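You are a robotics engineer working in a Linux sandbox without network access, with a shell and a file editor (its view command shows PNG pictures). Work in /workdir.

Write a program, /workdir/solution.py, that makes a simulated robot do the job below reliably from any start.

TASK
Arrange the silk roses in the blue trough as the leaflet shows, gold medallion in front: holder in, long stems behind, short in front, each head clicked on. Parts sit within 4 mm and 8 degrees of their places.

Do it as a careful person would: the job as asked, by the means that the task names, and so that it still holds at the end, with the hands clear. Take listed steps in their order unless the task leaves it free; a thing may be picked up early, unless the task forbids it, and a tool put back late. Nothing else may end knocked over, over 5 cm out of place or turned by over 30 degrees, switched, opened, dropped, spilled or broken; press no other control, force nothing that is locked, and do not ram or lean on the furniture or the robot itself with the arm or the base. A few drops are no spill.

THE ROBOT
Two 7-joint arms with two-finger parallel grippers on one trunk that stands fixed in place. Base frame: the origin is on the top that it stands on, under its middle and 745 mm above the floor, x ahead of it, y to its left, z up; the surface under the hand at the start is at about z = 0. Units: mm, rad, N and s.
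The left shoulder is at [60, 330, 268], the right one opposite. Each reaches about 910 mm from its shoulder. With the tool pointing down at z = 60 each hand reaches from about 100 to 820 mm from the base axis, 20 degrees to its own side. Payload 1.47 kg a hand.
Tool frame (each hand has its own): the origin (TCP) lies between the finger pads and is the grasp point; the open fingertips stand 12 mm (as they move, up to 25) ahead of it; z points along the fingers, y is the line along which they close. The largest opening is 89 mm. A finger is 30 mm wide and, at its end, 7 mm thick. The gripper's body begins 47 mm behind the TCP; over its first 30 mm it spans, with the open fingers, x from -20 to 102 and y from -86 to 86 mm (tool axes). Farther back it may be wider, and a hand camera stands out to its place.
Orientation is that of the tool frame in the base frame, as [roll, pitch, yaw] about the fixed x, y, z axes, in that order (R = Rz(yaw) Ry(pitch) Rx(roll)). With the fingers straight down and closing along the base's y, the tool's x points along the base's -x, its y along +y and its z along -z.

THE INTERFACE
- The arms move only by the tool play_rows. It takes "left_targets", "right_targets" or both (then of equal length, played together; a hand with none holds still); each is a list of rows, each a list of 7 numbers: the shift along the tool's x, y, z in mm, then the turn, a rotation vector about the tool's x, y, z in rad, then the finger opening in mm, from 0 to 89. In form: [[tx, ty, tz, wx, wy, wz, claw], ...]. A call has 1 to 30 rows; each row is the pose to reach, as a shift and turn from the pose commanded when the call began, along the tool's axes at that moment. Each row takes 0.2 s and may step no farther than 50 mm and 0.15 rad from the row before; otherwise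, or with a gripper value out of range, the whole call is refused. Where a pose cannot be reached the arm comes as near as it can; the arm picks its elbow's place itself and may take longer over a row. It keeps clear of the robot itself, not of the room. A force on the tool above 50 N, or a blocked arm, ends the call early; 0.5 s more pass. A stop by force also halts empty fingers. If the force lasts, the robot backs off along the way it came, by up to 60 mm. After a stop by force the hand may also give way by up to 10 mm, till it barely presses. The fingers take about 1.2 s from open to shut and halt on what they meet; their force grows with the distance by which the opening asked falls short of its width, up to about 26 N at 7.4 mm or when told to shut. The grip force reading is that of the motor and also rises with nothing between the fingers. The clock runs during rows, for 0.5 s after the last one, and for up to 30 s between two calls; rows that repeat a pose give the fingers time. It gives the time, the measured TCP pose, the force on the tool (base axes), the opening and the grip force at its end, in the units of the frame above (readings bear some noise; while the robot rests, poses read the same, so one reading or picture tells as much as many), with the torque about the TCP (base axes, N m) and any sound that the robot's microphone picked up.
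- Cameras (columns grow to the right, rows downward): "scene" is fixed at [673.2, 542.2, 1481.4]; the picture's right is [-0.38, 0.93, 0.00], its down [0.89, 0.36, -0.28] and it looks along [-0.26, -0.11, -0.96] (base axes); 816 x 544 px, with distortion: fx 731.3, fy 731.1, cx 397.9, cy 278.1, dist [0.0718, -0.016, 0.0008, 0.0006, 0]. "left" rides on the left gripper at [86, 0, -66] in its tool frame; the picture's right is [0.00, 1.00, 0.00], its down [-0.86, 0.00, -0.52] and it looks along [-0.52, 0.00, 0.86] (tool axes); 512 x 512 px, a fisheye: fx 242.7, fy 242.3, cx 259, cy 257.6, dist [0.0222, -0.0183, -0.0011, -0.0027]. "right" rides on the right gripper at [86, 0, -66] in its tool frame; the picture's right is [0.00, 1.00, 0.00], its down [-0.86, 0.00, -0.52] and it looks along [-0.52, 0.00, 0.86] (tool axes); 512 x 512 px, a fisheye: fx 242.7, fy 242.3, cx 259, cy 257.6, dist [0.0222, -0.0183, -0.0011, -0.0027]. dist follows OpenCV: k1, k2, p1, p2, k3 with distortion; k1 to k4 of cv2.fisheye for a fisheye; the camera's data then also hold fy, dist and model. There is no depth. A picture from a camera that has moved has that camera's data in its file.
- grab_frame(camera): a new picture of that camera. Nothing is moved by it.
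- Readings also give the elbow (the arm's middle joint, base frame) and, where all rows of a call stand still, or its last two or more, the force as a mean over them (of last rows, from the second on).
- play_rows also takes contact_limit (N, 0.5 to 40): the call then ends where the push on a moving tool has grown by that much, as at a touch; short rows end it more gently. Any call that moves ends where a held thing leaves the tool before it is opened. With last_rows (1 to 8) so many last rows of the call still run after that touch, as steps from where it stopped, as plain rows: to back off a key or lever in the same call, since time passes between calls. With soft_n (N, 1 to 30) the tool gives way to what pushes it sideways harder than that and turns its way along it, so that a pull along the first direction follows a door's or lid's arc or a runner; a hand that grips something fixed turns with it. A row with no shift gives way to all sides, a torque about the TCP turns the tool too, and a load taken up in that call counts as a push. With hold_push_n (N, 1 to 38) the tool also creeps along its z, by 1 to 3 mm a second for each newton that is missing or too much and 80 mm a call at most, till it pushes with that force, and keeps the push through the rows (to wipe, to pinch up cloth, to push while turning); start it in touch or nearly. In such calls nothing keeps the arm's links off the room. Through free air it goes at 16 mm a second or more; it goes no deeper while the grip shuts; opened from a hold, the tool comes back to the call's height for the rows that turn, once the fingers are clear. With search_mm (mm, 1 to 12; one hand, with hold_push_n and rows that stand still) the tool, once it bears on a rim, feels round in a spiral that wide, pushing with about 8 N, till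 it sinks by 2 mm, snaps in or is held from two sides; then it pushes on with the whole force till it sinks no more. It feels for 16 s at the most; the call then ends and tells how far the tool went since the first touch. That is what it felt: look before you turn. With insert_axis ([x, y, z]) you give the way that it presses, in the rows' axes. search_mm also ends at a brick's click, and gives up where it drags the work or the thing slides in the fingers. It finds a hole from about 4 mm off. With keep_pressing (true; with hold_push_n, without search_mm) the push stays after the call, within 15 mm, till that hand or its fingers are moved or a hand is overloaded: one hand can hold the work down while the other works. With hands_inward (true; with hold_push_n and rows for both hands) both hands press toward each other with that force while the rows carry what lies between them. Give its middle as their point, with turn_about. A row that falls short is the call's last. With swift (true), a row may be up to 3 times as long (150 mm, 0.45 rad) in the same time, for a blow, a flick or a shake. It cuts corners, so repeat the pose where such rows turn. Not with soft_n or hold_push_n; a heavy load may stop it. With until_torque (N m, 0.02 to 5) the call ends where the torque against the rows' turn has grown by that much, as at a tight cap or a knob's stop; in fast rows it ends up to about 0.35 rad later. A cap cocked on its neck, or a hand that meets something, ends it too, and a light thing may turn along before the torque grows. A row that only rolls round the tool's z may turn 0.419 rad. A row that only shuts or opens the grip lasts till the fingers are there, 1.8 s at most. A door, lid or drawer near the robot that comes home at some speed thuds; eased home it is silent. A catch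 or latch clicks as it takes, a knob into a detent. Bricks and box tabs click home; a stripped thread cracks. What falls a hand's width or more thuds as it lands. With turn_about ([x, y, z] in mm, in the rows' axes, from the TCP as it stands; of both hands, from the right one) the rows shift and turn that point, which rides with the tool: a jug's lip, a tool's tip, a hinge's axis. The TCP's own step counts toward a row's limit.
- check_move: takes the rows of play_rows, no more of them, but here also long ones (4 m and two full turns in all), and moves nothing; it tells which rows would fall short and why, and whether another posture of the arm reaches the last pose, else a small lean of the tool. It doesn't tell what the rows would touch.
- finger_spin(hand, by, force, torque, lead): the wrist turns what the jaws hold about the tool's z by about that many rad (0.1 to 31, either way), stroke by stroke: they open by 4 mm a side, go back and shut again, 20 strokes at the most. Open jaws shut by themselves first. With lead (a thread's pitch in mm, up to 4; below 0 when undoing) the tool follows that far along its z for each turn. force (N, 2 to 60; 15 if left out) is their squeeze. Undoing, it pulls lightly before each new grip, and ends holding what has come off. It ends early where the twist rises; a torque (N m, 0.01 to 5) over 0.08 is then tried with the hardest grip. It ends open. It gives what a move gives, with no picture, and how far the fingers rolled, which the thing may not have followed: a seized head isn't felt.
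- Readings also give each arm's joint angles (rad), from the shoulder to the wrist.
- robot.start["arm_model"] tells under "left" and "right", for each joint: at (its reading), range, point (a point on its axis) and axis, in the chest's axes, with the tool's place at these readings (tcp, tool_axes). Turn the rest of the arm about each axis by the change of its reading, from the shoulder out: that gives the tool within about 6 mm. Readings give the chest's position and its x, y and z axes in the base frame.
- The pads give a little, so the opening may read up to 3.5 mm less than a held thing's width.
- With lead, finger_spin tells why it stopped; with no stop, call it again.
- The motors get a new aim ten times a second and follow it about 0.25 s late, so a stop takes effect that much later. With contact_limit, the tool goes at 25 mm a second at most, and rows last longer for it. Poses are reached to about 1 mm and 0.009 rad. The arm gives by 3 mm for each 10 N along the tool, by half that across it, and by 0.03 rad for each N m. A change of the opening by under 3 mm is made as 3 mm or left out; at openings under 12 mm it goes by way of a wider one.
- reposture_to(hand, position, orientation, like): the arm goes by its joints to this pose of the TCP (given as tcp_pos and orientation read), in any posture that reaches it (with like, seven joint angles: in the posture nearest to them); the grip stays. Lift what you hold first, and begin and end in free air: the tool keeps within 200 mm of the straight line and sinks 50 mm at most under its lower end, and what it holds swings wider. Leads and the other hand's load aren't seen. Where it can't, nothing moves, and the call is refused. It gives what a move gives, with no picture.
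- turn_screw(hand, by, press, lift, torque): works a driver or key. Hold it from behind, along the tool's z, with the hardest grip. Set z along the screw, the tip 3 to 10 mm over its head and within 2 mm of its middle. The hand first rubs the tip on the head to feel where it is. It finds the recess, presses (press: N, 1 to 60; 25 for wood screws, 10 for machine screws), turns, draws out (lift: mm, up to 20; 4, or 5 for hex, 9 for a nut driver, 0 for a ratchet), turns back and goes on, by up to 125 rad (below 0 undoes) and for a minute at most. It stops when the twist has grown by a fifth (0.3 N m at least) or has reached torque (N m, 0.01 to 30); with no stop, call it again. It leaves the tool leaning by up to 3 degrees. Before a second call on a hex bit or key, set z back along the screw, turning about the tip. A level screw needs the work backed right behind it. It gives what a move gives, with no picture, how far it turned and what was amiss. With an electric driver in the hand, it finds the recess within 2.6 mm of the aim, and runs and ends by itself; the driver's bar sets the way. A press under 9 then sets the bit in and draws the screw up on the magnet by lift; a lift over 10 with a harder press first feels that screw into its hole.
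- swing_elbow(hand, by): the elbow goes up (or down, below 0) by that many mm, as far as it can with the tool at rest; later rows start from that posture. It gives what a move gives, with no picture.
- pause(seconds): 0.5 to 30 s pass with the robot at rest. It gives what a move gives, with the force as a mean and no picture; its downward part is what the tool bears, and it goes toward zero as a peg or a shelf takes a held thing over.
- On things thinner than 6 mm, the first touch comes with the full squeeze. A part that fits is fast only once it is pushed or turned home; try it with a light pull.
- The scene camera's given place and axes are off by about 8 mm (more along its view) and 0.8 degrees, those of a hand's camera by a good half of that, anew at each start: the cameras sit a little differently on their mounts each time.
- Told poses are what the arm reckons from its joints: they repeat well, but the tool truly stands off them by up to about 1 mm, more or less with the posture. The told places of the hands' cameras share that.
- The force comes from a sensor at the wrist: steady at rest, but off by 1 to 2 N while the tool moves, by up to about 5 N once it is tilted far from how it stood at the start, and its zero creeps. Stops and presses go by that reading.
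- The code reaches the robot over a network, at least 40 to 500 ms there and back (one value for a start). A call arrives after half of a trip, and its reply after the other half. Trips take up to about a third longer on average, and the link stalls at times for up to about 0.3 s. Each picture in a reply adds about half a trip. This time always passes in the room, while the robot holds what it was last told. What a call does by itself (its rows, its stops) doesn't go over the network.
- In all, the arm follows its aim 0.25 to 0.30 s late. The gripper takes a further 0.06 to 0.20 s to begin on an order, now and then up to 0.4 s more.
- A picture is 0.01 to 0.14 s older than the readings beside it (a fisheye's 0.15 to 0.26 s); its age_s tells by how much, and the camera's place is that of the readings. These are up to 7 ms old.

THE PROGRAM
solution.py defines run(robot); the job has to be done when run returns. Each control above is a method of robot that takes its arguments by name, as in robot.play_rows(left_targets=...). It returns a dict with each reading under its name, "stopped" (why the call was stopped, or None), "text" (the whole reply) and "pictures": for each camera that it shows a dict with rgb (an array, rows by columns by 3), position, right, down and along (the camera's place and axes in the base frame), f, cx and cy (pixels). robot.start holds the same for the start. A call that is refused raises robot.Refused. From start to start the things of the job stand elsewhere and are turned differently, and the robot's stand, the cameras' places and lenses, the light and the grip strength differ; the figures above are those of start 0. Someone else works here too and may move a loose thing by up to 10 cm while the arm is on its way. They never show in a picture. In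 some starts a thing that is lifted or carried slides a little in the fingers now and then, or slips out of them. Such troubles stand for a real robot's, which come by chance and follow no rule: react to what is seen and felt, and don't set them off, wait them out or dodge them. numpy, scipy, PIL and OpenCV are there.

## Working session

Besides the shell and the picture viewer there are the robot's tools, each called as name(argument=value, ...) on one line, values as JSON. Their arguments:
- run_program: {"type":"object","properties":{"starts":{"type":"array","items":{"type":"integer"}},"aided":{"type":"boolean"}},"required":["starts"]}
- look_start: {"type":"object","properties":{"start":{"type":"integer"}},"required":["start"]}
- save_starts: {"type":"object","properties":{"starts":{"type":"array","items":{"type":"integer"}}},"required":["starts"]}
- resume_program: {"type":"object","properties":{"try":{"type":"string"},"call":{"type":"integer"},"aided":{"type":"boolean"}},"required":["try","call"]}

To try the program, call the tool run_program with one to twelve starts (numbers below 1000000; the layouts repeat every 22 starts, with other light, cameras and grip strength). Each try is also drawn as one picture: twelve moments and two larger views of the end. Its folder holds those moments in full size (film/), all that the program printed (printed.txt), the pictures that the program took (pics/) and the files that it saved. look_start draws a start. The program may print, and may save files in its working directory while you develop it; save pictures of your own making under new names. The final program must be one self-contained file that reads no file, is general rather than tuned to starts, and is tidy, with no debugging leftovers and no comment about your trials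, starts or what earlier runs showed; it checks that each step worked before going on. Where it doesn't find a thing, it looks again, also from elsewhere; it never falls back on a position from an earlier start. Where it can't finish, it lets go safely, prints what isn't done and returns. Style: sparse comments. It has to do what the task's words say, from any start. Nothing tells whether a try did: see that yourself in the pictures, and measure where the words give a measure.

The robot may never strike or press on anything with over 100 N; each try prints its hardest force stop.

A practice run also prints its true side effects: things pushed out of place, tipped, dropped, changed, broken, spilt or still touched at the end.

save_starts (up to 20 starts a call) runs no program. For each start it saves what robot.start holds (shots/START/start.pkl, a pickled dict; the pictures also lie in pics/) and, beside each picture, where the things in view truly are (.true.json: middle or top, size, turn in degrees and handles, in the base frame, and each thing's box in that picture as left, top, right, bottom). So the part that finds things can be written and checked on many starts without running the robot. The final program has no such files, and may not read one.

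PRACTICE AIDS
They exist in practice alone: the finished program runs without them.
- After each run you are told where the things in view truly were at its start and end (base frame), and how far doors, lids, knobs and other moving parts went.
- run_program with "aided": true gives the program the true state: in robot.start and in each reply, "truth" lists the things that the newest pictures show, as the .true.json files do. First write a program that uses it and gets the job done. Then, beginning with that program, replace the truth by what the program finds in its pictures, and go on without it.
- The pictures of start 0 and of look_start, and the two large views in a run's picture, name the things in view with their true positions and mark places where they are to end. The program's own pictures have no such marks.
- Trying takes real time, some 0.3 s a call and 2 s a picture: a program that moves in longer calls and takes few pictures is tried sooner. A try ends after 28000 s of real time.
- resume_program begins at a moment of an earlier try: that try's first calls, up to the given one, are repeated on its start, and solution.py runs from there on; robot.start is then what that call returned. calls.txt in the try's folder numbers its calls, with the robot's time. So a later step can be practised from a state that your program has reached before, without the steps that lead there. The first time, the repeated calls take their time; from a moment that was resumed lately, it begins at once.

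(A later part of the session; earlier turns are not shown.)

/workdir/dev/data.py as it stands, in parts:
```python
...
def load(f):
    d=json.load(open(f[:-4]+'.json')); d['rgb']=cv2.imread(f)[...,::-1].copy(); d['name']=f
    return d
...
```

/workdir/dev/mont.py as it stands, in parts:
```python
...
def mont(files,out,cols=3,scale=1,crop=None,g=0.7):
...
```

run_program(starts=[2222,2223,2224,2225,2226,2227,2228,2229,2230,2231,2232,2238])

```text
start 2222: the program ran to its end; ended at 761 s after 457 calls; force stops 0; side effects: none; picture: runs/095_start2222/film.png
truly, at the start (base frame, mm): blue flower trough middle [280.0, 357.0, 47.0], turned 123.0 degrees; green stem holder middle [439.0, 349.0, 43.0], turned 93.0 degrees; long rose stem middle [286.0, 11.0, 73.0], turned -177.0 degrees; long rose stem middle [282.0, 86.0, 73.0], turned -177.0 degrees; long rose stem middle [279.0, 161.0, 73.0], turned -177.0 degrees; short rose stem middle [416.0, 17.0, 56.0], turned -177.0 degrees; short rose stem middle [412.0, 92.0, 56.0], turned -177.0 degrees; short rose stem middle [408.0, 167.0, 56.0], turned -177.0 degrees; white silk rose middle [386.0, 604.0, 42.0], turned 93.0 degrees; red silk rose middle [270.0, 516.0, 42.0], turned 93.0 degrees; white silk rose middle [262.0, 679.0, 42.0], turned 93.0 degrees; pink silk rose middle [390.0, 522.0, 42.0], turned 93.0 degrees; yellow silk rose middle [382.0, 686.0, 42.0], turned 93.0 degrees; pink silk rose middle [266.0, 598.0, 42.0], turned 93.0 degrees; brown work board middle [339.0, 344.0, 16.0], turned 93.0 degrees
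truly, at the end (base frame, mm): blue flower trough middle [280.0, 357.0, 47.0], turned 123.0 degrees; green stem holder middle [278.0, 357.0, 70.0], turned 123.0 degrees; long rose stem middle [290.0, 287.0, 108.0], turned 124.0 degrees; long rose stem middle [218.0, 397.0, 108.0], turned 124.0 degrees; long rose stem middle [255.0, 342.0, 108.0], turned 123.0 degrees; short rose stem middle [337.0, 318.0, 91.0], turned 123.0 degrees; short rose stem middle [265.0, 427.0, 91.0], turned 124.0 degrees; short rose stem middle [301.0, 373.0, 91.0], turned 123.0 degrees; white silk rose middle [290.0, 287.0, 185.0], turned 123.0 degrees; red silk rose middle [255.0, 342.0, 185.0], turned 124.0 degrees; white silk rose middle [218.0, 397.0, 185.0], turned 122.0 degrees; pink silk rose middle [337.0, 318.0, 150.0], turned 123.0 degrees; yellow silk rose middle [301.0, 373.0, 150.0], turned 123.0 degrees; pink silk rose middle [265.0, 427.0, 150.0], turned 123.0 degrees; brown work board middle [339.0, 344.0, 16.0], turned 93.0 degrees; rose leaflet middle [-14.0, 673.0, 133.0], turned 87.0 degrees

start 2223: the program ran to its end; ended at 798 s after 417 calls; force stops 0; side effects: none; picture: runs/095_start2223/film.png
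truly, at the start (base frame, mm): blue flower trough middle [306.0, 272.0, 47.0], turned 88.0 degrees; green stem holder middle [434.0, 297.0, 43.0], turned -93.0 degrees; long rose stem middle [267.0, -57.0, 73.0], turned 178.0 degrees; long rose stem middle [270.0, 18.0, 73.0], turned 178.0 degrees; long rose stem middle [273.0, 93.0, 73.0], turned 178.0 degrees; short rose stem middle [397.0, -62.0, 56.0], turned 178.0 degrees; short rose stem middle [400.0, 13.0, 56.0], turned 178.0 degrees; short rose stem middle [403.0, 88.0, 56.0], turned 178.0 degrees; white silk rose middle [421.0, 524.0, 42.0], turned 88.0 degrees; red silk rose middle [298.0, 447.0, 42.0], turned 88.0 degrees; white silk rose middle [305.0, 611.0, 42.0], turned 88.0 degrees; pink silk rose middle [418.0, 442.0, 42.0], turned 88.0 degrees; yellow silk rose middle [425.0, 606.0, 42.0], turned 88.0 degrees; pink silk rose middle [301.0, 529.0, 42.0], turned 88.0 degrees; brown work board middle [350.0, 270.0, 16.0], turned 88.0 degrees
truly, at the end (base frame, mm): blue flower trough middle [306.0, 272.0, 47.0], turned 88.0 degrees; green stem holder middle [305.0, 273.0, 70.0], turned -92.0 degrees; long rose stem middle [275.0, 209.0, 108.0], turned 87.0 degrees; long rose stem middle [281.0, 340.0, 108.0], turned 88.0 degrees; long rose stem middle [277.0, 275.0, 108.0], turned 87.0 degrees; short rose stem middle [331.0, 206.0, 91.0], turned 87.0 degrees; short rose stem middle [336.0, 337.0, 91.0], turned 88.0 degrees; short rose stem middle [333.0, 273.0, 91.0], turned 88.0 degrees; white silk rose middle [275.0, 209.0, 185.0], turned 86.0 degrees; red silk rose middle [277.0, 275.0, 185.0], turned 86.0 degrees; white silk rose middle [281.0, 340.0, 185.0], turned 86.0 degrees; pink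 silk rose middle [331.0, 206.0, 150.0], turned 86.0 degrees; yellow silk rose middle [333.0, 273.0, 150.0], turned 86.0 degrees; pink silk rose middle [336.0, 337.0, 150.0], turned 86.0 degrees; brown work board middle [350.0, 270.0, 16.0], turned 88.0 degrees

start 2224: the program ran to its end; ended at 732 s after 484 calls; force stops 0; side effects: none; picture: runs/095_start2224/film.png
truly, at the start (base frame, mm): blue flower trough middle [305.0, 311.0, 47.0], turned 89.0 degrees; green stem holder middle [450.0, 308.0, 43.0], turned 89.0 degrees; long rose stem middle [272.0, -18.0, 73.0], turned 179.0 degrees; long rose stem middle [274.0, 57.0, 73.0], turned 179.0 degrees; long rose stem middle [276.0, 132.0, 73.0], turned 179.0 degrees; short rose stem middle [402.0, -21.0, 56.0], turned 179.0 degrees; short rose stem middle [404.0, 54.0, 56.0], turned 179.0 degrees; short rose stem middle [406.0, 129.0, 56.0], turned 179.0 degrees; white silk rose middle [416.0, 566.0, 42.0], turned 89.0 degrees; red silk rose middle [295.0, 487.0, 42.0], turned 89.0 degrees; white silk rose middle [299.0, 651.0, 42.0], turned 89.0 degrees; pink silk rose middle [414.0, 484.0, 42.0], turned 89.0 degrees; yellow silk rose middle [419.0, 648.0, 42.0], turned 89.0 degrees; pink silk rose middle [297.0, 569.0, 42.0], turned 89.0 degrees; brown work board middle [350.0, 310.0, 16.0], turned 89.0 degrees
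truly, at the end (base frame, mm): blue flower trough middle [305.0, 311.0, 47.0], turned 89.0 degrees; green stem holder middle [306.0, 311.0, 70.0], turned 88.0 degrees; long rose stem middle [275.0, 247.0, 108.0], turned 88.0 degrees; long rose stem middle [281.0, 378.0, 108.0], turned 89.0 degrees; long rose stem middle [278.0, 313.0, 108.0], turned 88.0 degrees; short rose stem middle [331.0, 244.0, 91.0], turned 87.0 degrees; short rose stem middle [336.0, 376.0, 91.0], turned 88.0 degrees; short rose stem middle [334.0, 311.0, 91.0], turned 88.0 degrees; white silk rose middle [275.0, 247.0, 185.0], turned 87.0 degrees; red silk rose middle [278.0, 313.0, 185.0], turned 88.0 degrees; white silk rose middle [281.0, 378.0, 185.0], turned 87.0 degrees; pink silk rose middle [331.0, 244.0, 150.0], turned 88.0 degrees; yellow silk rose middle [334.0, 311.0, 150.0], turned 88.0 degrees; pink silk rose middle [336.0, 376.0, 150.0], turned 88.0 degrees; brown work board middle [350.0, 310.0, 16.0], turned 89.0 degrees

start 2225: the program ran to its end; ended at 762 s after 433 calls; force stops 0; side effects: none; picture: runs/095_start2225/film.png
truly, at the start (base frame, mm): blue flower trough middle [307.0, 272.0, 47.0], turned 89.0 degrees; green stem holder middle [452.0, 270.0, 43.0], turned 89.0 degrees; long rose stem middle [278.0, -58.0, 73.0], turned 179.0 degrees; long rose stem middle [279.0, 17.0, 73.0], turned 179.0 degrees; long rose stem middle [280.0, 92.0, 73.0], turned 179.0 degrees; short rose stem middle [408.0, -59.0, 56.0], turned 179.0 degrees; short rose stem middle [409.0, 16.0, 56.0], turned 179.0 degrees; short rose stem middle [410.0, 91.0, 56.0], turned 179.0 degrees; white silk rose middle [414.0, 528.0, 42.0], turned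 89.0 degrees; red silk rose middle [293.0, 447.0, 42.0], turned 89.0 degrees; white silk rose middle [295.0, 611.0, 42.0], turned 89.0 degrees; pink silk rose middle [413.0, 446.0, 42.0], turned 89.0 degrees; yellow silk rose middle [415.0, 610.0, 42.0], turned 89.0 degrees; pink silk rose middle [294.0, 529.0, 42.0], turned 89.0 degrees; brown work board middle [352.0, 271.0, 16.0], turned 89.0 degrees
truly, at the end (base frame, mm): blue flower trough middle [307.0, 272.0, 47.0], turned 89.0 degrees; green stem holder middle [307.0, 272.0, 70.0], turned 90.0 degrees; long rose stem middle [280.0, 206.0, 108.0], turned 90.0 degrees; long rose stem middle [278.0, 338.0, 108.0], turned 91.0 degrees; long rose stem middle [280.0, 273.0, 108.0], turned 91.0 degrees; short rose stem middle [336.0, 207.0, 91.0], turned 90.0 degrees; short rose stem middle [335.0, 338.0, 91.0], turned 90.0 degrees; short rose stem middle [335.0, 273.0, 91.0], turned 90.0 degrees; white silk rose middle [280.0, 206.0, 185.0], turned 87.0 degrees; red silk rose middle [280.0, 273.0, 185.0], turned 88.0 degrees; white silk rose middle [278.0, 338.0, 185.0], turned 88.0 degrees; pink silk rose middle [336.0, 207.0, 150.0], turned 89.0 degrees; yellow silk rose middle [335.0, 273.0, 150.0], turned 89.0 degrees; pink silk rose middle [335.0, 338.0, 150.0], turned 89.0 degrees; brown work board middle [352.0, 271.0, 16.0], turned 89.0 degrees

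start 2226: the program ran to its end; ended at 753 s after 513 calls; force stops 0; side effects: none; picture: runs/095_start2226/film.png
truly, at the start (base frame, mm): blue flower trough middle [257.0, 279.0, 47.0], turned 91.0 degrees; green stem holder middle [402.0, 281.0, 43.0], turned 91.0 degrees; long rose stem middle [236.0, -51.0, 73.0], turned -179.0 degrees; long rose stem middle [235.0, 24.0, 73.0], turned -179.0 degrees; long rose stem middle [234.0, 99.0, 73.0], turned -179.0 degrees; short rose stem middle [366.0, -50.0, 56.0], turned -179.0 degrees; short rose stem middle [365.0, 25.0, 56.0], turned -179.0 degrees; short rose stem middle [364.0, 100.0, 56.0], turned -179.0 degrees; white silk rose middle [360.0, 537.0, 42.0], turned 91.0 degrees; red silk rose middle [241.0, 454.0, 42.0], turned 91.0 degrees; white silk rose middle [239.0, 618.0, 42.0], turned 91.0 degrees; pink silk rose middle [361.0, 455.0, 42.0], turned 91.0 degrees; yellow silk rose middle [359.0, 619.0, 42.0], turned 91.0 degrees; pink silk rose middle [240.0, 536.0, 42.0], turned 91.0 degrees; brown work board middle [302.0, 280.0, 16.0], turned 91.0 degrees
truly, at the end (base frame, mm): blue flower trough middle [257.0, 279.0, 47.0], turned 91.0 degrees; green stem holder middle [257.0, 279.0, 70.0], turned 91.0 degrees; long rose stem middle [229.0, 213.0, 108.0], turned 91.0 degrees; long rose stem middle [227.0, 345.0, 108.0], turned 91.0 degrees; long rose stem middle [229.0, 278.0, 108.0], turned 90.0 degrees; short rose stem middle [286.0, 214.0, 91.0], turned 91.0 degrees; short rose stem middle [283.0, 346.0, 91.0], turned 92.0 degrees; short rose stem middle [284.0, 279.0, 91.0], turned 92.0 degrees; white silk rose middle [229.0, 213.0, 185.0], turned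 93.0 degrees; red silk rose middle [229.0, 278.0, 185.0], turned 92.0 degrees; white silk rose middle [227.0, 345.0, 185.0], turned 92.0 degrees; pink silk rose middle [286.0, 214.0, 150.0], turned 92.0 degrees; yellow silk rose middle [284.0, 279.0, 150.0], turned 93.0 degrees; pink silk rose middle [283.0, 346.0, 150.0], turned 92.0 degrees; brown work board middle [302.0, 280.0, 16.0], turned 91.0 degrees
holder: the grip missed (holder)

start 2227: the program ran to its end; ended at 828 s after 453 calls; force stops 0; side effects: none; picture: runs/095_start2227/film.png
truly, at the start (base frame, mm): blue flower trough middle [303.0, 328.0, 47.0], turned 86.0 degrees; green stem holder middle [448.0, 319.0, 43.0], turned 86.0 degrees; long rose stem middle [257.0, 0.0, 73.0], turned 176.0 degrees; long rose stem middle [261.0, 75.0, 73.0], turned 176.0 degrees; long rose stem middle [266.0, 150.0, 73.0], turned 176.0 degrees; short rose stem middle [386.0, -8.0, 56.0], turned 176.0 degrees; short rose stem middle [391.0, 67.0, 56.0], turned 176.0 degrees; short rose stem middle [396.0, 142.0, 56.0], turned 176.0 degrees; white silk rose middle [425.0, 578.0, 42.0], turned 86.0 degrees; red silk rose middle [299.0, 504.0, 42.0], turned 86.0 degrees; white silk rose middle [310.0, 667.0, 42.0], turned 86.0 degrees; pink silk rose middle [419.0, 496.0, 42.0], turned 86.0 degrees; yellow silk rose middle [430.0, 660.0, 42.0], turned 86.0 degrees; pink silk rose middle [305.0, 586.0, 42.0], turned 86.0 degrees; brown work board middle [348.0, 325.0, 16.0], turned 86.0 degrees
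truly, at the end (base frame, mm): blue flower trough middle [303.0, 328.0, 47.0], turned 86.0 degrees; green stem holder middle [302.0, 328.0, 70.0], turned 86.0 degrees; long rose stem middle [270.0, 264.0, 108.0], turned 86.0 degrees; long rose stem middle [279.0, 395.0, 108.0], turned 86.0 degrees; long rose stem middle [274.0, 330.0, 108.0], turned 88.0 degrees; short rose stem middle [325.0, 260.0, 91.0], turned 87.0 degrees; short rose stem middle [334.0, 391.0, 91.0], turned 86.0 degrees; short rose stem middle [329.0, 325.0, 91.0], turned 87.0 degrees; white silk rose middle [270.0, 264.0, 185.0], turned 85.0 degrees; red silk rose middle [274.0, 330.0, 185.0], turned 85.0 degrees; white silk rose middle [279.0, 395.0, 185.0], turned 85.0 degrees; pink silk rose middle [325.0, 260.0, 150.0], turned 85.0 degrees; yellow silk rose middle [329.0, 325.0, 150.0], turned 85.0 degrees; pink silk rose middle [334.0, 391.0, 150.0], turned 86.0 degrees; brown work board middle [348.0, 325.0, 16.0], turned 86.0 degrees

start 2228: the program ran to its end; ended at 1145 s after 591 calls; force stops 0; side effects: none; picture: runs/095_start2228/film.png
truly, at the start (base frame, mm): blue flower trough middle [304.0, 350.0, 47.0], turned 93.0 degrees; green stem holder middle [446.0, 337.0, 43.0], turned 89.0 degrees; long rose stem middle [270.0, 11.0, 73.0], turned 179.0 degrees; long rose stem middle [271.0, 86.0, 73.0], turned 179.0 degrees; long rose stem middle [273.0, 161.0, 73.0], turned 179.0 degrees; short rose stem middle [400.0, 8.0, 56.0], turned 179.0 degrees; short rose stem middle [401.0, 83.0, 56.0], turned 179.0 degrees; short rose stem middle [403.0, 158.0, 56.0], turned 179.0 degrees; white silk rose middle [412.0, 595.0, 42.0], turned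 89.0 degrees; red silk rose middle [290.0, 515.0, 42.0], turned 89.0 degrees; white silk rose middle [293.0, 679.0, 42.0], turned 89.0 degrees; pink silk rose middle [410.0, 513.0, 42.0], turned 89.0 degrees; yellow silk rose middle [413.0, 677.0, 42.0], turned 89.0 degrees; pink silk rose middle [292.0, 597.0, 42.0], turned 89.0 degrees; brown work board middle [346.0, 339.0, 16.0], turned 89.0 degrees
truly, at the end (base frame, mm): blue flower trough middle [304.0, 350.0, 47.0], turned 93.0 degrees; green stem holder middle [302.0, 350.0, 70.0], turned 93.0 degrees; long rose stem middle [271.0, 415.0, 108.0], turned 92.0 degrees; long rose stem middle [275.0, 350.0, 108.0], turned 92.0 degrees; long rose stem middle [278.0, 283.0, 108.0], turned 97.0 degrees; short rose stem middle [333.0, 286.0, 91.0], turned 92.0 degrees; short rose stem middle [328.0, 418.0, 91.0], turned 93.0 degrees; short rose stem middle [330.0, 352.0, 91.0], turned 93.0 degrees; white silk rose middle [278.0, 283.0, 185.0], turned 91.0 degrees; red silk rose middle [275.0, 350.0, 185.0], turned 92.0 degrees; white silk rose middle [271.0, 415.0, 185.0], turned 91.0 degrees; pink silk rose middle [333.0, 286.0, 150.0], turned 91.0 degrees; yellow silk rose middle [330.0, 352.0, 150.0], turned 92.0 degrees; pink silk rose middle [328.0, 418.0, 150.0], turned 91.0 degrees; brown work board middle [347.0, 339.0, 16.0], turned 89.0 degrees
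holder: the holder doesn't go into the trough

start 2229: the program ran to its end; ended at 835 s after 524 calls; force stops 0; side effects: none; picture: runs/095_start2229/film.png
truly, at the start (base frame, mm): blue flower trough middle [309.0, 347.0, 47.0], turned 92.0 degrees; green stem holder middle [455.0, 376.0, 43.0], turned -105.0 degrees; long rose stem middle [296.0, 17.0, 73.0], turned -178.0 degrees; long rose stem middle [293.0, 91.0, 73.0], turned -178.0 degrees; long rose stem middle [290.0, 166.0, 73.0], turned -178.0 degrees; short rose stem middle [426.0, 21.0, 56.0], turned -178.0 degrees; short rose stem middle [423.0, 96.0, 56.0], turned -178.0 degrees; short rose stem middle [420.0, 171.0, 56.0], turned -178.0 degrees; white silk rose middle [405.0, 608.0, 42.0], turned 92.0 degrees; red silk rose middle [288.0, 522.0, 42.0], turned 92.0 degrees; white silk rose middle [282.0, 685.0, 42.0], turned 92.0 degrees; pink silk rose middle [408.0, 526.0, 42.0], turned 92.0 degrees; yellow silk rose middle [402.0, 690.0, 42.0], turned 92.0 degrees; pink silk rose middle [285.0, 604.0, 42.0], turned 92.0 degrees; brown work board middle [354.0, 349.0, 16.0], turned 92.0 degrees
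truly, at the end (base frame, mm): blue flower trough middle [309.0, 347.0, 47.0], turned 92.0 degrees; green stem holder middle [310.0, 348.0, 70.0], turned -88.0 degrees; long rose stem middle [284.0, 280.0, 108.0], turned 93.0 degrees; long rose stem middle [279.0, 413.0, 108.0], turned 92.0 degrees; long rose stem middle [282.0, 346.0, 108.0], turned 92.0 degrees; short rose stem middle [341.0, 283.0, 91.0], turned 92.0 degrees; short rose stem middle [335.0, 414.0, 91.0], turned 92.0 degrees; short rose stem middle [339.0, 349.0, 91.0], turned 92.0 degrees; white silk rose middle [284.0, 280.0, 185.0], turned 91.0 degrees; red silk rose middle [282.0, 346.0, 185.0], turned 91.0 degrees; white silk rose middle [279.0, 413.0, 185.0], turned 91.0 degrees; pink silk rose middle [341.0, 283.0, 150.0], turned 91.0 degrees; yellow silk rose middle [339.0, 349.0, 150.0], turned 90.0 degrees; pink silk rose middle [335.0, 414.0, 150.0], turned 91.0 degrees; brown work board middle [354.0, 349.0, 16.0], turned 92.0 degrees
long stem: it slipped out of the fingers (long)

start 2230: the program ran to its end; ended at 746 s after 485 calls; force stops 0; side effects: none; picture: runs/095_start2230/film.png
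truly, at the start (base frame, mm): blue flower trough middle [307.0, 278.0, 47.0], turned 90.0 degrees; green stem holder middle [452.0, 278.0, 43.0], turned 90.0 degrees; long rose stem middle [283.0, -52.0, 73.0], turned -180.0 degrees; long rose stem middle [283.0, 23.0, 73.0], turned -180.0 degrees; long rose stem middle [283.0, 98.0, 73.0], turned -180.0 degrees; short rose stem middle [413.0, -52.0, 56.0], turned -180.0 degrees; short rose stem middle [413.0, 23.0, 56.0], turned -180.0 degrees; short rose stem middle [413.0, 98.0, 56.0], turned -180.0 degrees; white silk rose middle [411.0, 535.0, 42.0], turned 90.0 degrees; red silk rose middle [291.0, 453.0, 42.0], turned 90.0 degrees; white silk rose middle [291.0, 617.0, 42.0], turned 90.0 degrees; pink silk rose middle [411.0, 453.0, 42.0], turned 90.0 degrees; yellow silk rose middle [411.0, 617.0, 42.0], turned 90.0 degrees; pink silk rose middle [291.0, 535.0, 42.0], turned 90.0 degrees; brown work board middle [352.0, 278.0, 16.0], turned 90.0 degrees
truly, at the end (base frame, mm): blue flower trough middle [307.0, 278.0, 47.0], turned 90.0 degrees; green stem holder middle [308.0, 277.0, 70.0], turned 90.0 degrees; long rose stem middle [280.0, 212.0, 108.0], turned 92.0 degrees; long rose stem middle [281.0, 343.0, 108.0], turned 90.0 degrees; long rose stem middle [280.0, 277.0, 108.0], turned 88.0 degrees; short rose stem middle [336.0, 211.0, 91.0], turned 90.0 degrees; short rose stem middle [335.0, 343.0, 91.0], turned 90.0 degrees; short rose stem middle [335.0, 277.0, 91.0], turned 90.0 degrees; white silk rose middle [280.0, 212.0, 185.0], turned 89.0 degrees; red silk rose middle [280.0, 277.0, 185.0], turned 89.0 degrees; white silk rose middle [280.0, 343.0, 185.0], turned 90.0 degrees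; pink silk rose middle [336.0, 211.0, 150.0], turned 89.0 degrees; yellow silk rose middle [335.0, 277.0, 150.0], turned 90.0 degrees; pink silk rose middle [335.0, 343.0, 150.0], turned 87.0 degrees; brown work board middle [352.0, 278.0, 16.0], turned 90.0 degrees
long stem: it slipped out of the fingers (long)

start 2231: the program ran to its end; ended at 711 s after 433 calls; force stops 0; side effects: none; picture: runs/095_start2231/film.png
truly, at the start (base frame, mm): blue flower trough middle [303.0, 331.0, 47.0], turned 87.0 degrees; green stem holder middle [448.0, 323.0, 43.0], turned 87.0 degrees; long rose stem middle [260.0, 3.0, 73.0], turned 177.0 degrees; long rose stem middle [264.0, 77.0, 73.0], turned 177.0 degrees; long rose stem middle [268.0, 152.0, 73.0], turned 177.0 degrees; short rose stem middle [370.0, -21.0, 56.0], turned -40.0 degrees; short rose stem middle [394.0, 70.0, 56.0], turned 177.0 degrees; short rose stem middle [396.0, 161.0, 56.0], turned 15.0 degrees; white silk rose middle [422.0, 582.0, 42.0], turned 87.0 degrees; red silk rose middle [298.0, 506.0, 42.0], turned 87.0 degrees; white silk rose middle [307.0, 670.0, 42.0], turned 87.0 degrees; pink silk rose middle [418.0, 500.0, 42.0], turned 87.0 degrees; yellow silk rose middle [427.0, 663.0, 42.0], turned 87.0 degrees; pink silk rose middle [302.0, 588.0, 42.0], turned 87.0 degrees; brown work board middle [348.0, 328.0, 16.0], turned 87.0 degrees
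truly, at the end (base frame, mm): blue flower trough middle [303.0, 331.0, 47.0], turned 87.0 degrees; green stem holder middle [303.0, 331.0, 70.0], turned 87.0 degrees; long rose stem middle [272.0, 267.0, 108.0], turned 86.0 degrees; long rose stem middle [278.0, 398.0, 108.0], turned 87.0 degrees; long rose stem middle [274.0, 333.0, 108.0], turned 88.0 degrees; short rose stem middle [327.0, 264.0, 91.0], turned 87.0 degrees; short rose stem middle [335.0, 395.0, 91.0], turned 87.0 degrees; short rose stem middle [331.0, 330.0, 91.0], turned 87.0 degrees; white silk rose middle [272.0, 267.0, 185.0], turned 84.0 degrees; red silk rose middle [274.0, 333.0, 185.0], turned 87.0 degrees; white silk rose middle [278.0, 398.0, 185.0], turned 87.0 degrees; pink silk rose middle [327.0, 264.0, 150.0], turned 87.0 degrees; yellow silk rose middle [331.0, 330.0, 150.0], turned 86.0 degrees; pink silk rose middle [335.0, 395.0, 150.0], turned 86.0 degrees; brown work board middle [348.0, 328.0, 16.0], turned 87.0 degrees

start 2232: the program ran to its end; ended at 728 s after 424 calls; force stops 0; side effects: none; picture: runs/095_start2232/film.png
truly, at the start (base frame, mm): blue flower trough middle [257.0, 328.0, 47.0], turned -75.0 degrees; green stem holder middle [421.0, 311.0, 43.0], turned 92.0 degrees; long rose stem middle [262.0, -25.0, 73.0], turned -178.0 degrees; long rose stem middle [260.0, 50.0, 73.0], turned -178.0 degrees; long rose stem middle [257.0, 125.0, 73.0], turned -178.0 degrees; short rose stem middle [392.0, -20.0, 56.0], turned -178.0 degrees; short rose stem middle [390.0, 55.0, 56.0], turned -178.0 degrees; short rose stem middle [387.0, 130.0, 56.0], turned -178.0 degrees; white silk rose middle [372.0, 566.0, 42.0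], turned 92.0 degrees; red silk rose middle [255.0, 480.0, 42.0], turned 92.0 degrees; white silk rose middle [249.0, 644.0, 42.0], turned 92.0 degrees; pink silk rose middle [374.0, 484.0, 42.0], turned 92.0 degrees; yellow silk rose middle [369.0, 648.0, 42.0], turned 92.0 degrees; pink silk rose middle [252.0, 562.0, 42.0], turned 92.0 degrees; rose leaflet middle [24.0, 654.0, 133.0], turned 90.0 degrees; brown work board middle [321.0, 307.0, 16.0], turned 92.0 degrees
truly, at the end (base frame, mm): blue flower trough middle [257.0, 328.0, 47.0], turned -75.0 degrees; green stem holder middle [256.0, 327.0, 70.0], turned 106.0 degrees; long rose stem middle [266.0, 399.0, 108.0], turned -75.0 degrees; long rose stem middle [301.0, 271.0, 108.0], turned -76.0 degrees; long rose stem middle [283.0, 335.0, 108.0], turned -75.0 degrees; short rose stem middle [212.0, 383.0, 91.0], turned -68.0 degrees; short rose stem middle [247.0, 256.0, 91.0], turned -75.0 degrees; short rose stem middle [229.0, 320.0, 91.0], turned -75.0 degrees; white silk rose middle [266.0, 399.0, 185.0], turned -77.0 degrees; red silk rose middle [283.0, 335.0, 185.0], turned -76.0 degrees; white silk rose middle [301.0, 271.0, 185.0], turned -76.0 degrees; pink silk rose middle [212.0, 383.0, 150.0], turned -75.0 degrees; yellow silk rose middle [229.0, 320.0, 150.0], turned -76.0 degrees; pink silk rose middle [247.0, 256.0, 150.0], turned -77.0 degrees; brown work board middle [321.0, 307.0, 16.0], turned 92.0 degrees

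start 2238: the program ran to its end; ended at 891 s after 527 calls; force stops 0; side effects: none; picture: runs/095_start2238/film.png
truly, at the start (base frame, mm): blue flower trough middle [300.0, 312.0, 47.0], turned 90.0 degrees; green stem holder middle [445.0, 312.0, 43.0], turned 90.0 degrees; long rose stem middle [276.0, -19.0, 73.0], turned -180.0 degrees; long rose stem middle [276.0, 56.0, 73.0], turned -180.0 degrees; long rose stem middle [275.0, 131.0, 73.0], turned -180.0 degrees; short rose stem middle [471.0, -80.0, 11.0], turned 58.0 degrees; short rose stem middle [406.0, 57.0, 56.0], turned -180.0 degrees; short rose stem middle [405.0, 132.0, 56.0], turned -180.0 degrees; white silk rose middle [404.0, 569.0, 42.0], turned 90.0 degrees; red silk rose middle [284.0, 486.0, 42.0], turned 90.0 degrees; white silk rose middle [283.0, 650.0, 42.0], turned 90.0 degrees; pink silk rose middle [404.0, 487.0, 42.0], turned 90.0 degrees; yellow silk rose middle [403.0, 651.0, 42.0], turned 90.0 degrees; pink silk rose middle [284.0, 568.0, 42.0], turned 90.0 degrees; brown work board middle [345.0, 312.0, 16.0], turned 90.0 degrees
truly, at the end (base frame, mm): blue flower trough middle [300.0, 312.0, 47.0], turned 90.0 degrees; green stem holder middle [301.0, 312.0, 70.0], turned 91.0 degrees; long rose stem middle [273.0, 245.0, 108.0], turned 91.0 degrees; long rose stem middle [271.0, 377.0, 108.0], turned 89.0 degrees; long rose stem middle [273.0, 311.0, 108.0], turned 90.0 degrees; short rose stem middle [330.0, 246.0, 91.0], turned -88.0 degrees; short rose stem middle [328.0, 377.0, 91.0], turned 92.0 degrees; short rose stem middle [328.0, 311.0, 91.0], turned 91.0 degrees; white silk rose middle [273.0, 245.0, 185.0], turned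 90.0 degrees; red silk rose middle [273.0, 311.0, 185.0], turned 89.0 degrees; white silk rose middle [271.0, 377.0, 185.0], turned 89.0 degrees; pink silk rose middle [330.0, 246.0, 150.0], turned 91.0 degrees; yellow silk rose middle [328.0, 311.0, 150.0], turned 90.0 degrees; pink silk rose middle [328.0, 377.0, 150.0], turned 90.0 degrees; brown work board middle [345.0, 312.0, 16.0], turned 90.0 degrees
```

```bash
cd /workdir && awk '{print}' runs/095_start2228/calls.txt | sed -n 30,175p | awk '{printf "%s:%s:%s ", $1,$2,substr($4,1,4)} END{print ""}'; ls runs/095_start2228/pics | grep png | tr '\n' ' '; cat dev/mont.py
```

```text
30:64.0:repo 31:64.5:grab 32:69.0:repo 33:69.5:grab 34:72.1:repo 35:72.6:grab 36:78.8:repo 37:79.4:grab 38:81.8:play 39:85.7:repo 40:86.3:grab 41:89.0:repo 42:89.5:grab 43:91.2:play 44:93.6:repo 45:94.2:grab 46:97.3:repo 47:101.0:play 48:101.4:grab 49:104.0:play 50:106.6:play 51:108.9:play 52:111.0:play 53:113.1:play 54:113.5:grab 55:115.8:repo 56:118.0:repo 57:118.5:grab 58:122.4:play 59:122.9:grab 60:125.5:play 61:127.1:play 62:128.8:play 63:130.1:play 64:131.6:play 65:133.0:play 66:134.3:play 67:135.7:play 68:137.3:play 69:138.5:play 70:139.9:play 71:141.5:play 72:142.8:play 73:144.3:play 74:145.8:play 75:147.0:play 76:148.4:play 77:149.9:play 78:151.1:play 79:152.6:play 80:154.1:play 81:155.3:play 82:157.0:play 83:159.2:repo 84:161.2:repo 85:161.7:grab 86:164.0:repo 87:166.2:repo 88:166.7:grab 89:172.4:play 90:172.9:grab 91:175.3:play 92:176.7:play 93:178.3:play 94:179.5:play 95:180.9:play 96:182.4:play 97:183.7:play 98:185.1:play 99:186.6:play 100:187.8:play 101:189.2:play 102:190.7:play 103:191.9:play 104:193.4:play 105:195.0:play 106:196.2:play 107:197.7:play 108:199.2:play 109:200.4:play 110:201.8:play 111:203.4:play 112:204.7:play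 113:206.5:play 114:207.9:repo 115:209.5:repo 116:211.0:repo 117:212.5:repo 118:214.2:repo 119:216.0:repo 120:217.8:play 121:219.3:repo 122:227.1:play 123:229.6:play 124:231.5:play 125:234.2:play 126:236.4:play 127:239.4:repo 128:239.9:grab 129:243.3:repo 130:247.1:play 131:247.5:grab 132:249.8:play 133:253.7:repo 134:254.2:grab 135:256.4:repo 136:256.9:grab 137:260.4:repo 138:260.8:grab 139:263.1:repo 140:263.6:grab 141:266.2:repo 142:266.6:grab 143:270.3:repo 144:270.8:grab 145:272.6:repo 146:273.1:grab 147:276.0:repo 148:279.6:play 149:280.1:grab 150:282.8:play 151:285.2:play 152:287.2:play 153:289.3:play 154:291.3:play 155:291.8:grab 156:293.9:repo 157:295.8:repo 158:296.2:grab 159:299.5:play 160:300.0:grab 161:301.9:play 162:303.3:play 163:304.7:play 164:306.1:play 165:308.4:play 166:311.6:play 167:313.6:play 168:315.6:play 169:317.9:play 170:319.2:repo 171:319.7:grab 172:322.0:play 173:323.5:repo 174:324.0:grab 175:328.2:repo 
000_left.png 000_right.png 000_scene.png 007_left.png 010_left.png 013_left.png 020_left.png 023_left.png 025_left.png 028_left.png 030_left.png 033_left.png 035_left.png 038_left.png 040_left.png 043_left.png 045_left.png 048_left.png 052_left.png 054_left.png 058_left.png 062_left.png 070_left.png 074_left.png 076_left.png 107_left.png 110_left.png 113_left.png 156_left.png 160_left.png 163_left.png 166_left.png 168_left.png 170_left.png 172_left.png 175_left.png 177_left.png 180_left.png 187_left.png 190_left.png 192_left.png 205_left.png 208_left.png 210_left.png 213_left.png 216_left.png 218_left.png 220_left.png 222_left.png 224_left.png 228_left.png 231_left.png 241_left.png 243_left.png 245_left.png 256_left.png 260_left.png 264_left.png 272_left.png 274_left.png 277_left.png 293_left.png 297_left.png 299_left.png 301_left.png 303_left.png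 305_left.png 308_left.png 310_left.png 314_left.png 317_left.png 325_left.png 327_left.png 329_left.png 361_left.png 365_left.png 368_left.png 377_left.png 379_left.png 388_left.png 393_left.png 396_left.png 404_left.png 406_left.png 408_left.png 424_left.png 428_left.png 432_left.png 440_left.png 442_left.png 444_left.png 453_left.png 458_left.png 463_left.png 468_left.png 473_left.png 478_left.png 484_left.png 488_left.png 490_left.png 492_left.png 494_left.png 496_left.png 498_left.png 501_left.png 503_left.png 511_left.png 521_left.png 526_left.png 528_left.png 535_left.png 545_left.png 550_left.png 552_left.png 559_left.png 568_left.png 572_left.png 575_left.png 582_left.png 595_left.png 600_left.png 602_left.png 608_left.png 618_left.png 622_left.png 624_left.png 632_left.png 642_left.png 646_left.png 648_left.png import sys,cv2,numpy as np,glob
def br(a,g=0.7):
    a=a.astype(np.float32)/255
    m=np.percentile(a.max(2),99)
    return np.clip((a/max(m,.2))**g*255,0,255).astype('uint8')
def mont(files,out,cols=3,scale=1,crop=None,g=0.7):
    ims=[]
    for f in files:
        a=cv2.imread(f) if isinstance(f,str) else f
        if crop: a=a[crop[1]:crop[3],crop[0]:crop[2]]
        a=br(a,g) if g else a
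        a=cv2.resize(a,None,fx=scale,fy=scale,interpolation=cv2.INTER_CUBIC if scale>=1 else cv2.INTER_AREA)
        if isinstance(f,str): cv2.putText(a,f.split('/')[-1][:-4],(4,16),0,0.55,(0,255,255),1)
        ims.append(a)
    h=max(a.shape[0] for a in ims); w=max(a.shape[1] for a in ims)
    ims=[np.pad(a,((0,h-a.shape[0]),(0,w-a.shape[1]),(0,0))) for a in ims]
    while len(ims)%cols: ims.append(np.zeros_like(ims[0]))
    cv2.imwrite(out,np.vstack([np.hstack(ims[i:i+cols]) for i in range(0,len(ims),cols)]))
```

View /workdir/runs/095_start2228/film.png

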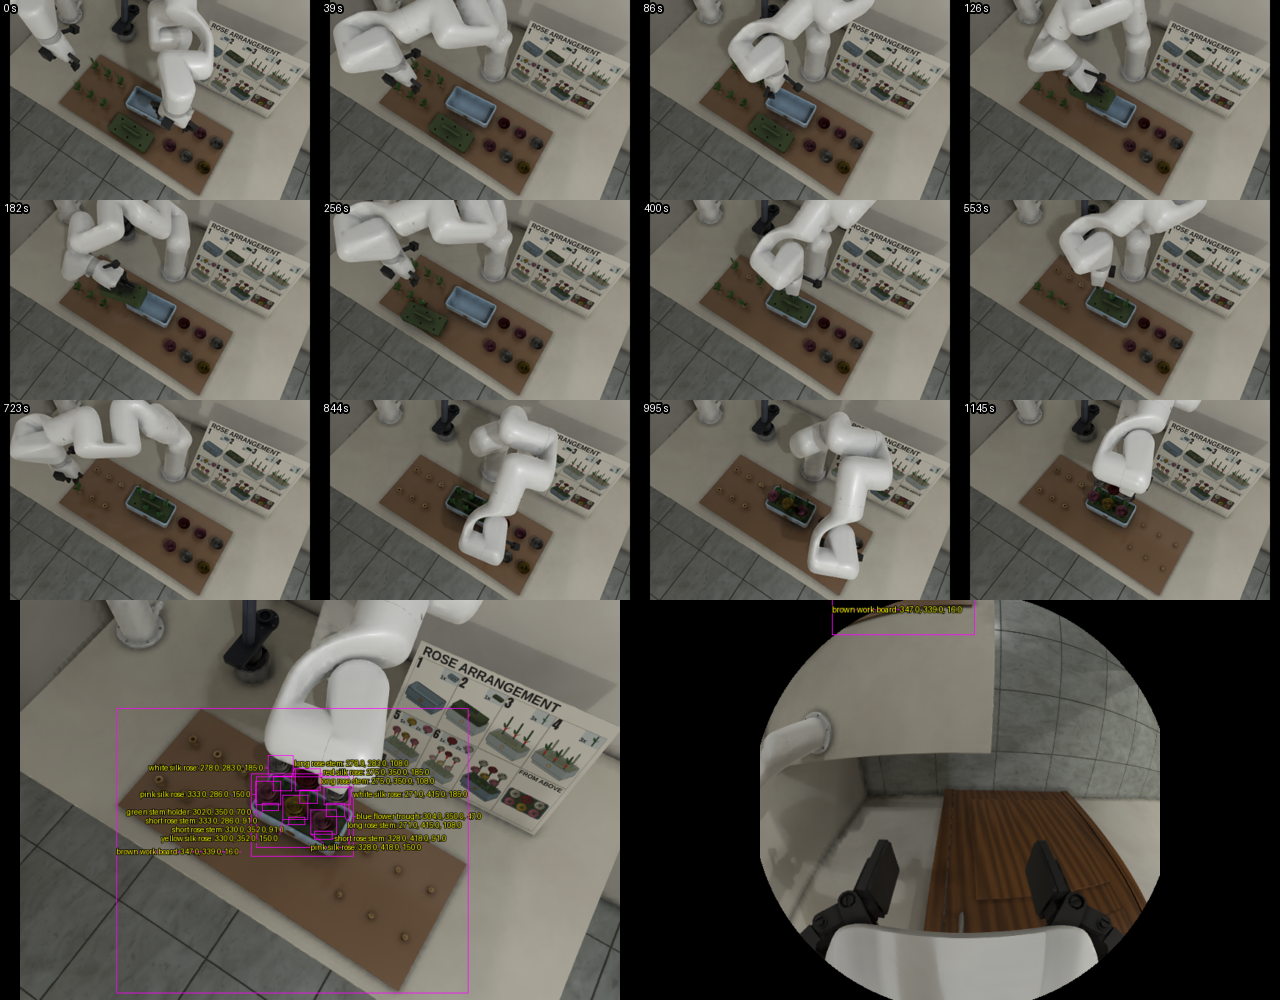

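```bash
cd /workdir && PYTHONPATH=dev:$PYTHONPATH python -c "
from mont import mont
d='runs/095_start2228/pics/'
mont([d+'%03d_left.png'%k for k in (45,48,52,54,58,62,70,74,76,107,110,113)],'v/a.png',cols=4,scale=0.75)
import json
for k in (45,48,52,54,58,62,70,74,76,107,110,113):
    j=json.load(open(d+'%03d_left.json'%k)); print(k,[round(x) for x in j['position']],[round(x,2) for x in j['right']])
"
```

```text
45 [410, 244, 283] [-0.93, -0.38, 0.0]
48 [417, 423, 231] [0.89, -0.45, -0.0]
52 [302, 378, 281] [1.0, 0.05, 0.0]
54 [454, 358, 282] [0.52, -0.85, 0.0]
58 [302, 377, 282] [1.0, 0.05, -0.0]
62 [448, 424, 217] [1.0, -0.02, -0.0]
70 [448, 424, 295] [1.0, -0.02, 0.0]
74 [299, 437, 294] [1.0, 0.05, 0.0]
76 [301, 348, 288] [1.0, 0.06, 0.01]
107 [448, 424, 294] [1.0, -0.02, -0.0]
110 [300, 437, 295] [1.0, 0.05, -0.0]
113 [296, 226, 280] [0.99, 0.12, 0.12]
```

View /workdir/v/a.png

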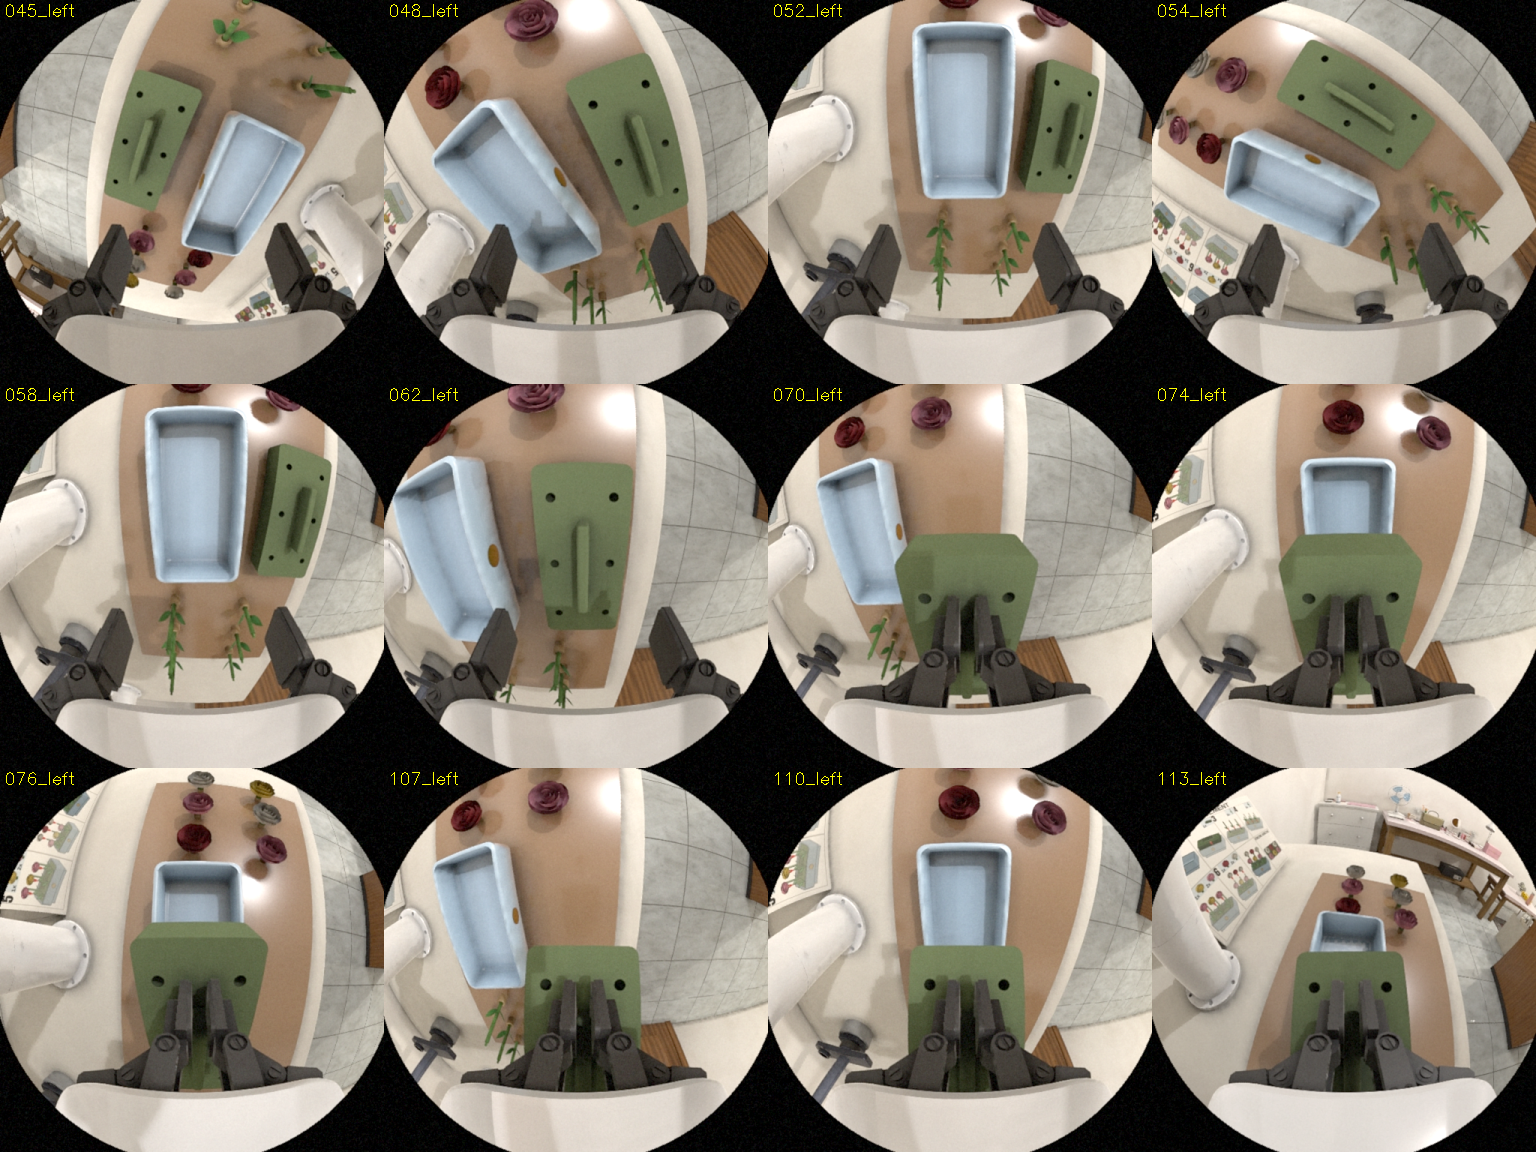

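```bash
cd /workdir && PYTHONPATH=dev:$PYTHONPATH python -c "
from mont import mont
d='runs/095_start2228/pics/'
ks=(156,160,163,166,168,170,172,175,177,180,187,190)
mont([d+'%03d_left.png'%k for k in ks],'v/a.png',cols=4,scale=0.75)
import json
for k in ks:
    j=json.load(open(d+'%03d_left.json'%k)); print(k,[round(x) for x in j['position']],[round(x,2) for x in j['right']], [round(x,2) for x in j['along']])
for k in (70,74,76,107,110,113):
    j=json.load(open(d+'%03d_left.json'%k)); print(k,[round(x) for x in j['position']],[round(x,2) for x in j['right']], [round(x,2) for x in j['along']])
print(j)
"; cat dev/data.py; cat dev/hold.py | head -40
```

```text
156 [302, 377, 281] [1.0, 0.05, 0.0] [0.03, -0.51, -0.86]
160 [448, 425, 216] [1.0, -0.02, -0.0] [-0.01, -0.52, -0.85]
163 [254, 6, 341] [-0.01, 1.0, -0.0] [0.52, 0.0, -0.86]
166 [314, 120, 342] [-0.01, 1.0, 0.0] [0.52, 0.0, -0.86]
168 [254, 233, 342] [-0.0, 1.0, 0.0] [0.52, 0.0, -0.86]
170 [314, 346, 342] [-0.0, 1.0, 0.0] [0.51, 0.0, -0.86]
172 [253, 459, 341] [-0.01, 1.0, 0.0] [0.52, 0.0, -0.86]
175 [312, 573, 341] [-0.0, 1.0, 0.0] [0.52, 0.0, -0.86]
177 [251, 687, 341] [-0.0, 1.0, -0.0] [0.52, 0.0, -0.86]
180 [447, 284, 216] [0.99, 0.11, -0.0] [0.05, -0.52, -0.85]
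187 [447, 283, 294] [0.99, 0.11, 0.0] [0.06, -0.51, -0.86]
190 [299, 436, 294] [1.0, 0.05, 0.0] [0.03, -0.52, -0.86]
70 [448, 424, 295] [1.0, -0.02, 0.0] [-0.01, -0.52, -0.86]
74 [299, 437, 294] [1.0, 0.05, 0.0] [0.03, -0.52, -0.85]
76 [301, 348, 288] [1.0, 0.06, 0.01] [0.01, -0.04, -1.0]
107 [448, 424, 294] [1.0, -0.02, -0.0] [-0.01, -0.52, -0.86]
110 [300, 437, 295] [1.0, 0.05, -0.0] [0.02, -0.51, -0.86]
113 [296, 226, 280] [0.99, 0.12, 0.12] [0.03, 0.58, -0.81]
{'position': [296.2, 225.9, 280.1], 'right': [0.9858, 0.1173, 0.1202], 'down': [0.1652, -0.8066, -0.5675], 'along': [0.0304, 0.5794, -0.8145], 'f': 242.7, 'cx': 259.0, 'cy': 257.6, 'fy': 242.3, 'dist': [0.0222, -0.0183, -0.0011, -0.0027], 'model': 'fisheye', 'age_s': 0.162}
import json,glob,numpy as np,cv2
def load(f):
    d=json.load(open(f[:-4]+'.json')); d['rgb']=cv2.imread(f)[...,::-1].copy(); d['name']=f
    return d
def log(run):
    L=json.load(open(f'runs/{run}/log.json')); F=[f for f in sorted(glob.glob(f'runs/{run}/pics/*_left.png'),key=lambda f:int(f.split('/')[-1].split('_')[0])) if not f.split('/')[-1].startswith('000')]
    assert len(F)==len(L),(len(F),len(L))
    for l,f in zip(L,F): l['file']=f
    return L
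def near(T, name, p, d=1e9):
    c = [t for t in T if name in t['name'] and np.linalg.norm(np.array(t['centre'][:len(p)]) - p) < d]
    return min(c, key=lambda t: np.linalg.norm(np.array(t['centre'][:len(p)]) - p)) if c else None
import os
RUNS=sorted(r for r in os.listdir('runs') if r[:3] in ('018','019','020'))
import sys,json,numpy as np
for run in sys.argv[1:]:
    L=json.load(open(f'runs/{run}/log.json')); last=None; out=[]
    for l in L:
        h=[t for t in l['truth'] if 'holder' in t['name']]; tr=[t for t in l['truth'] if 'trough' in t['name']]
        if h and tr and h[0]['centre'][2]==70:
            d=np.array(h[0]['centre'][:2])-tr[0]['centre'][:2]
            if last is None or np.abs(d-last).max()>0.5: out.append('%s%d:%d,%d'%(l['tag'][:5],len(l['placed']),*d)); last=d
    print(run,*out)
```

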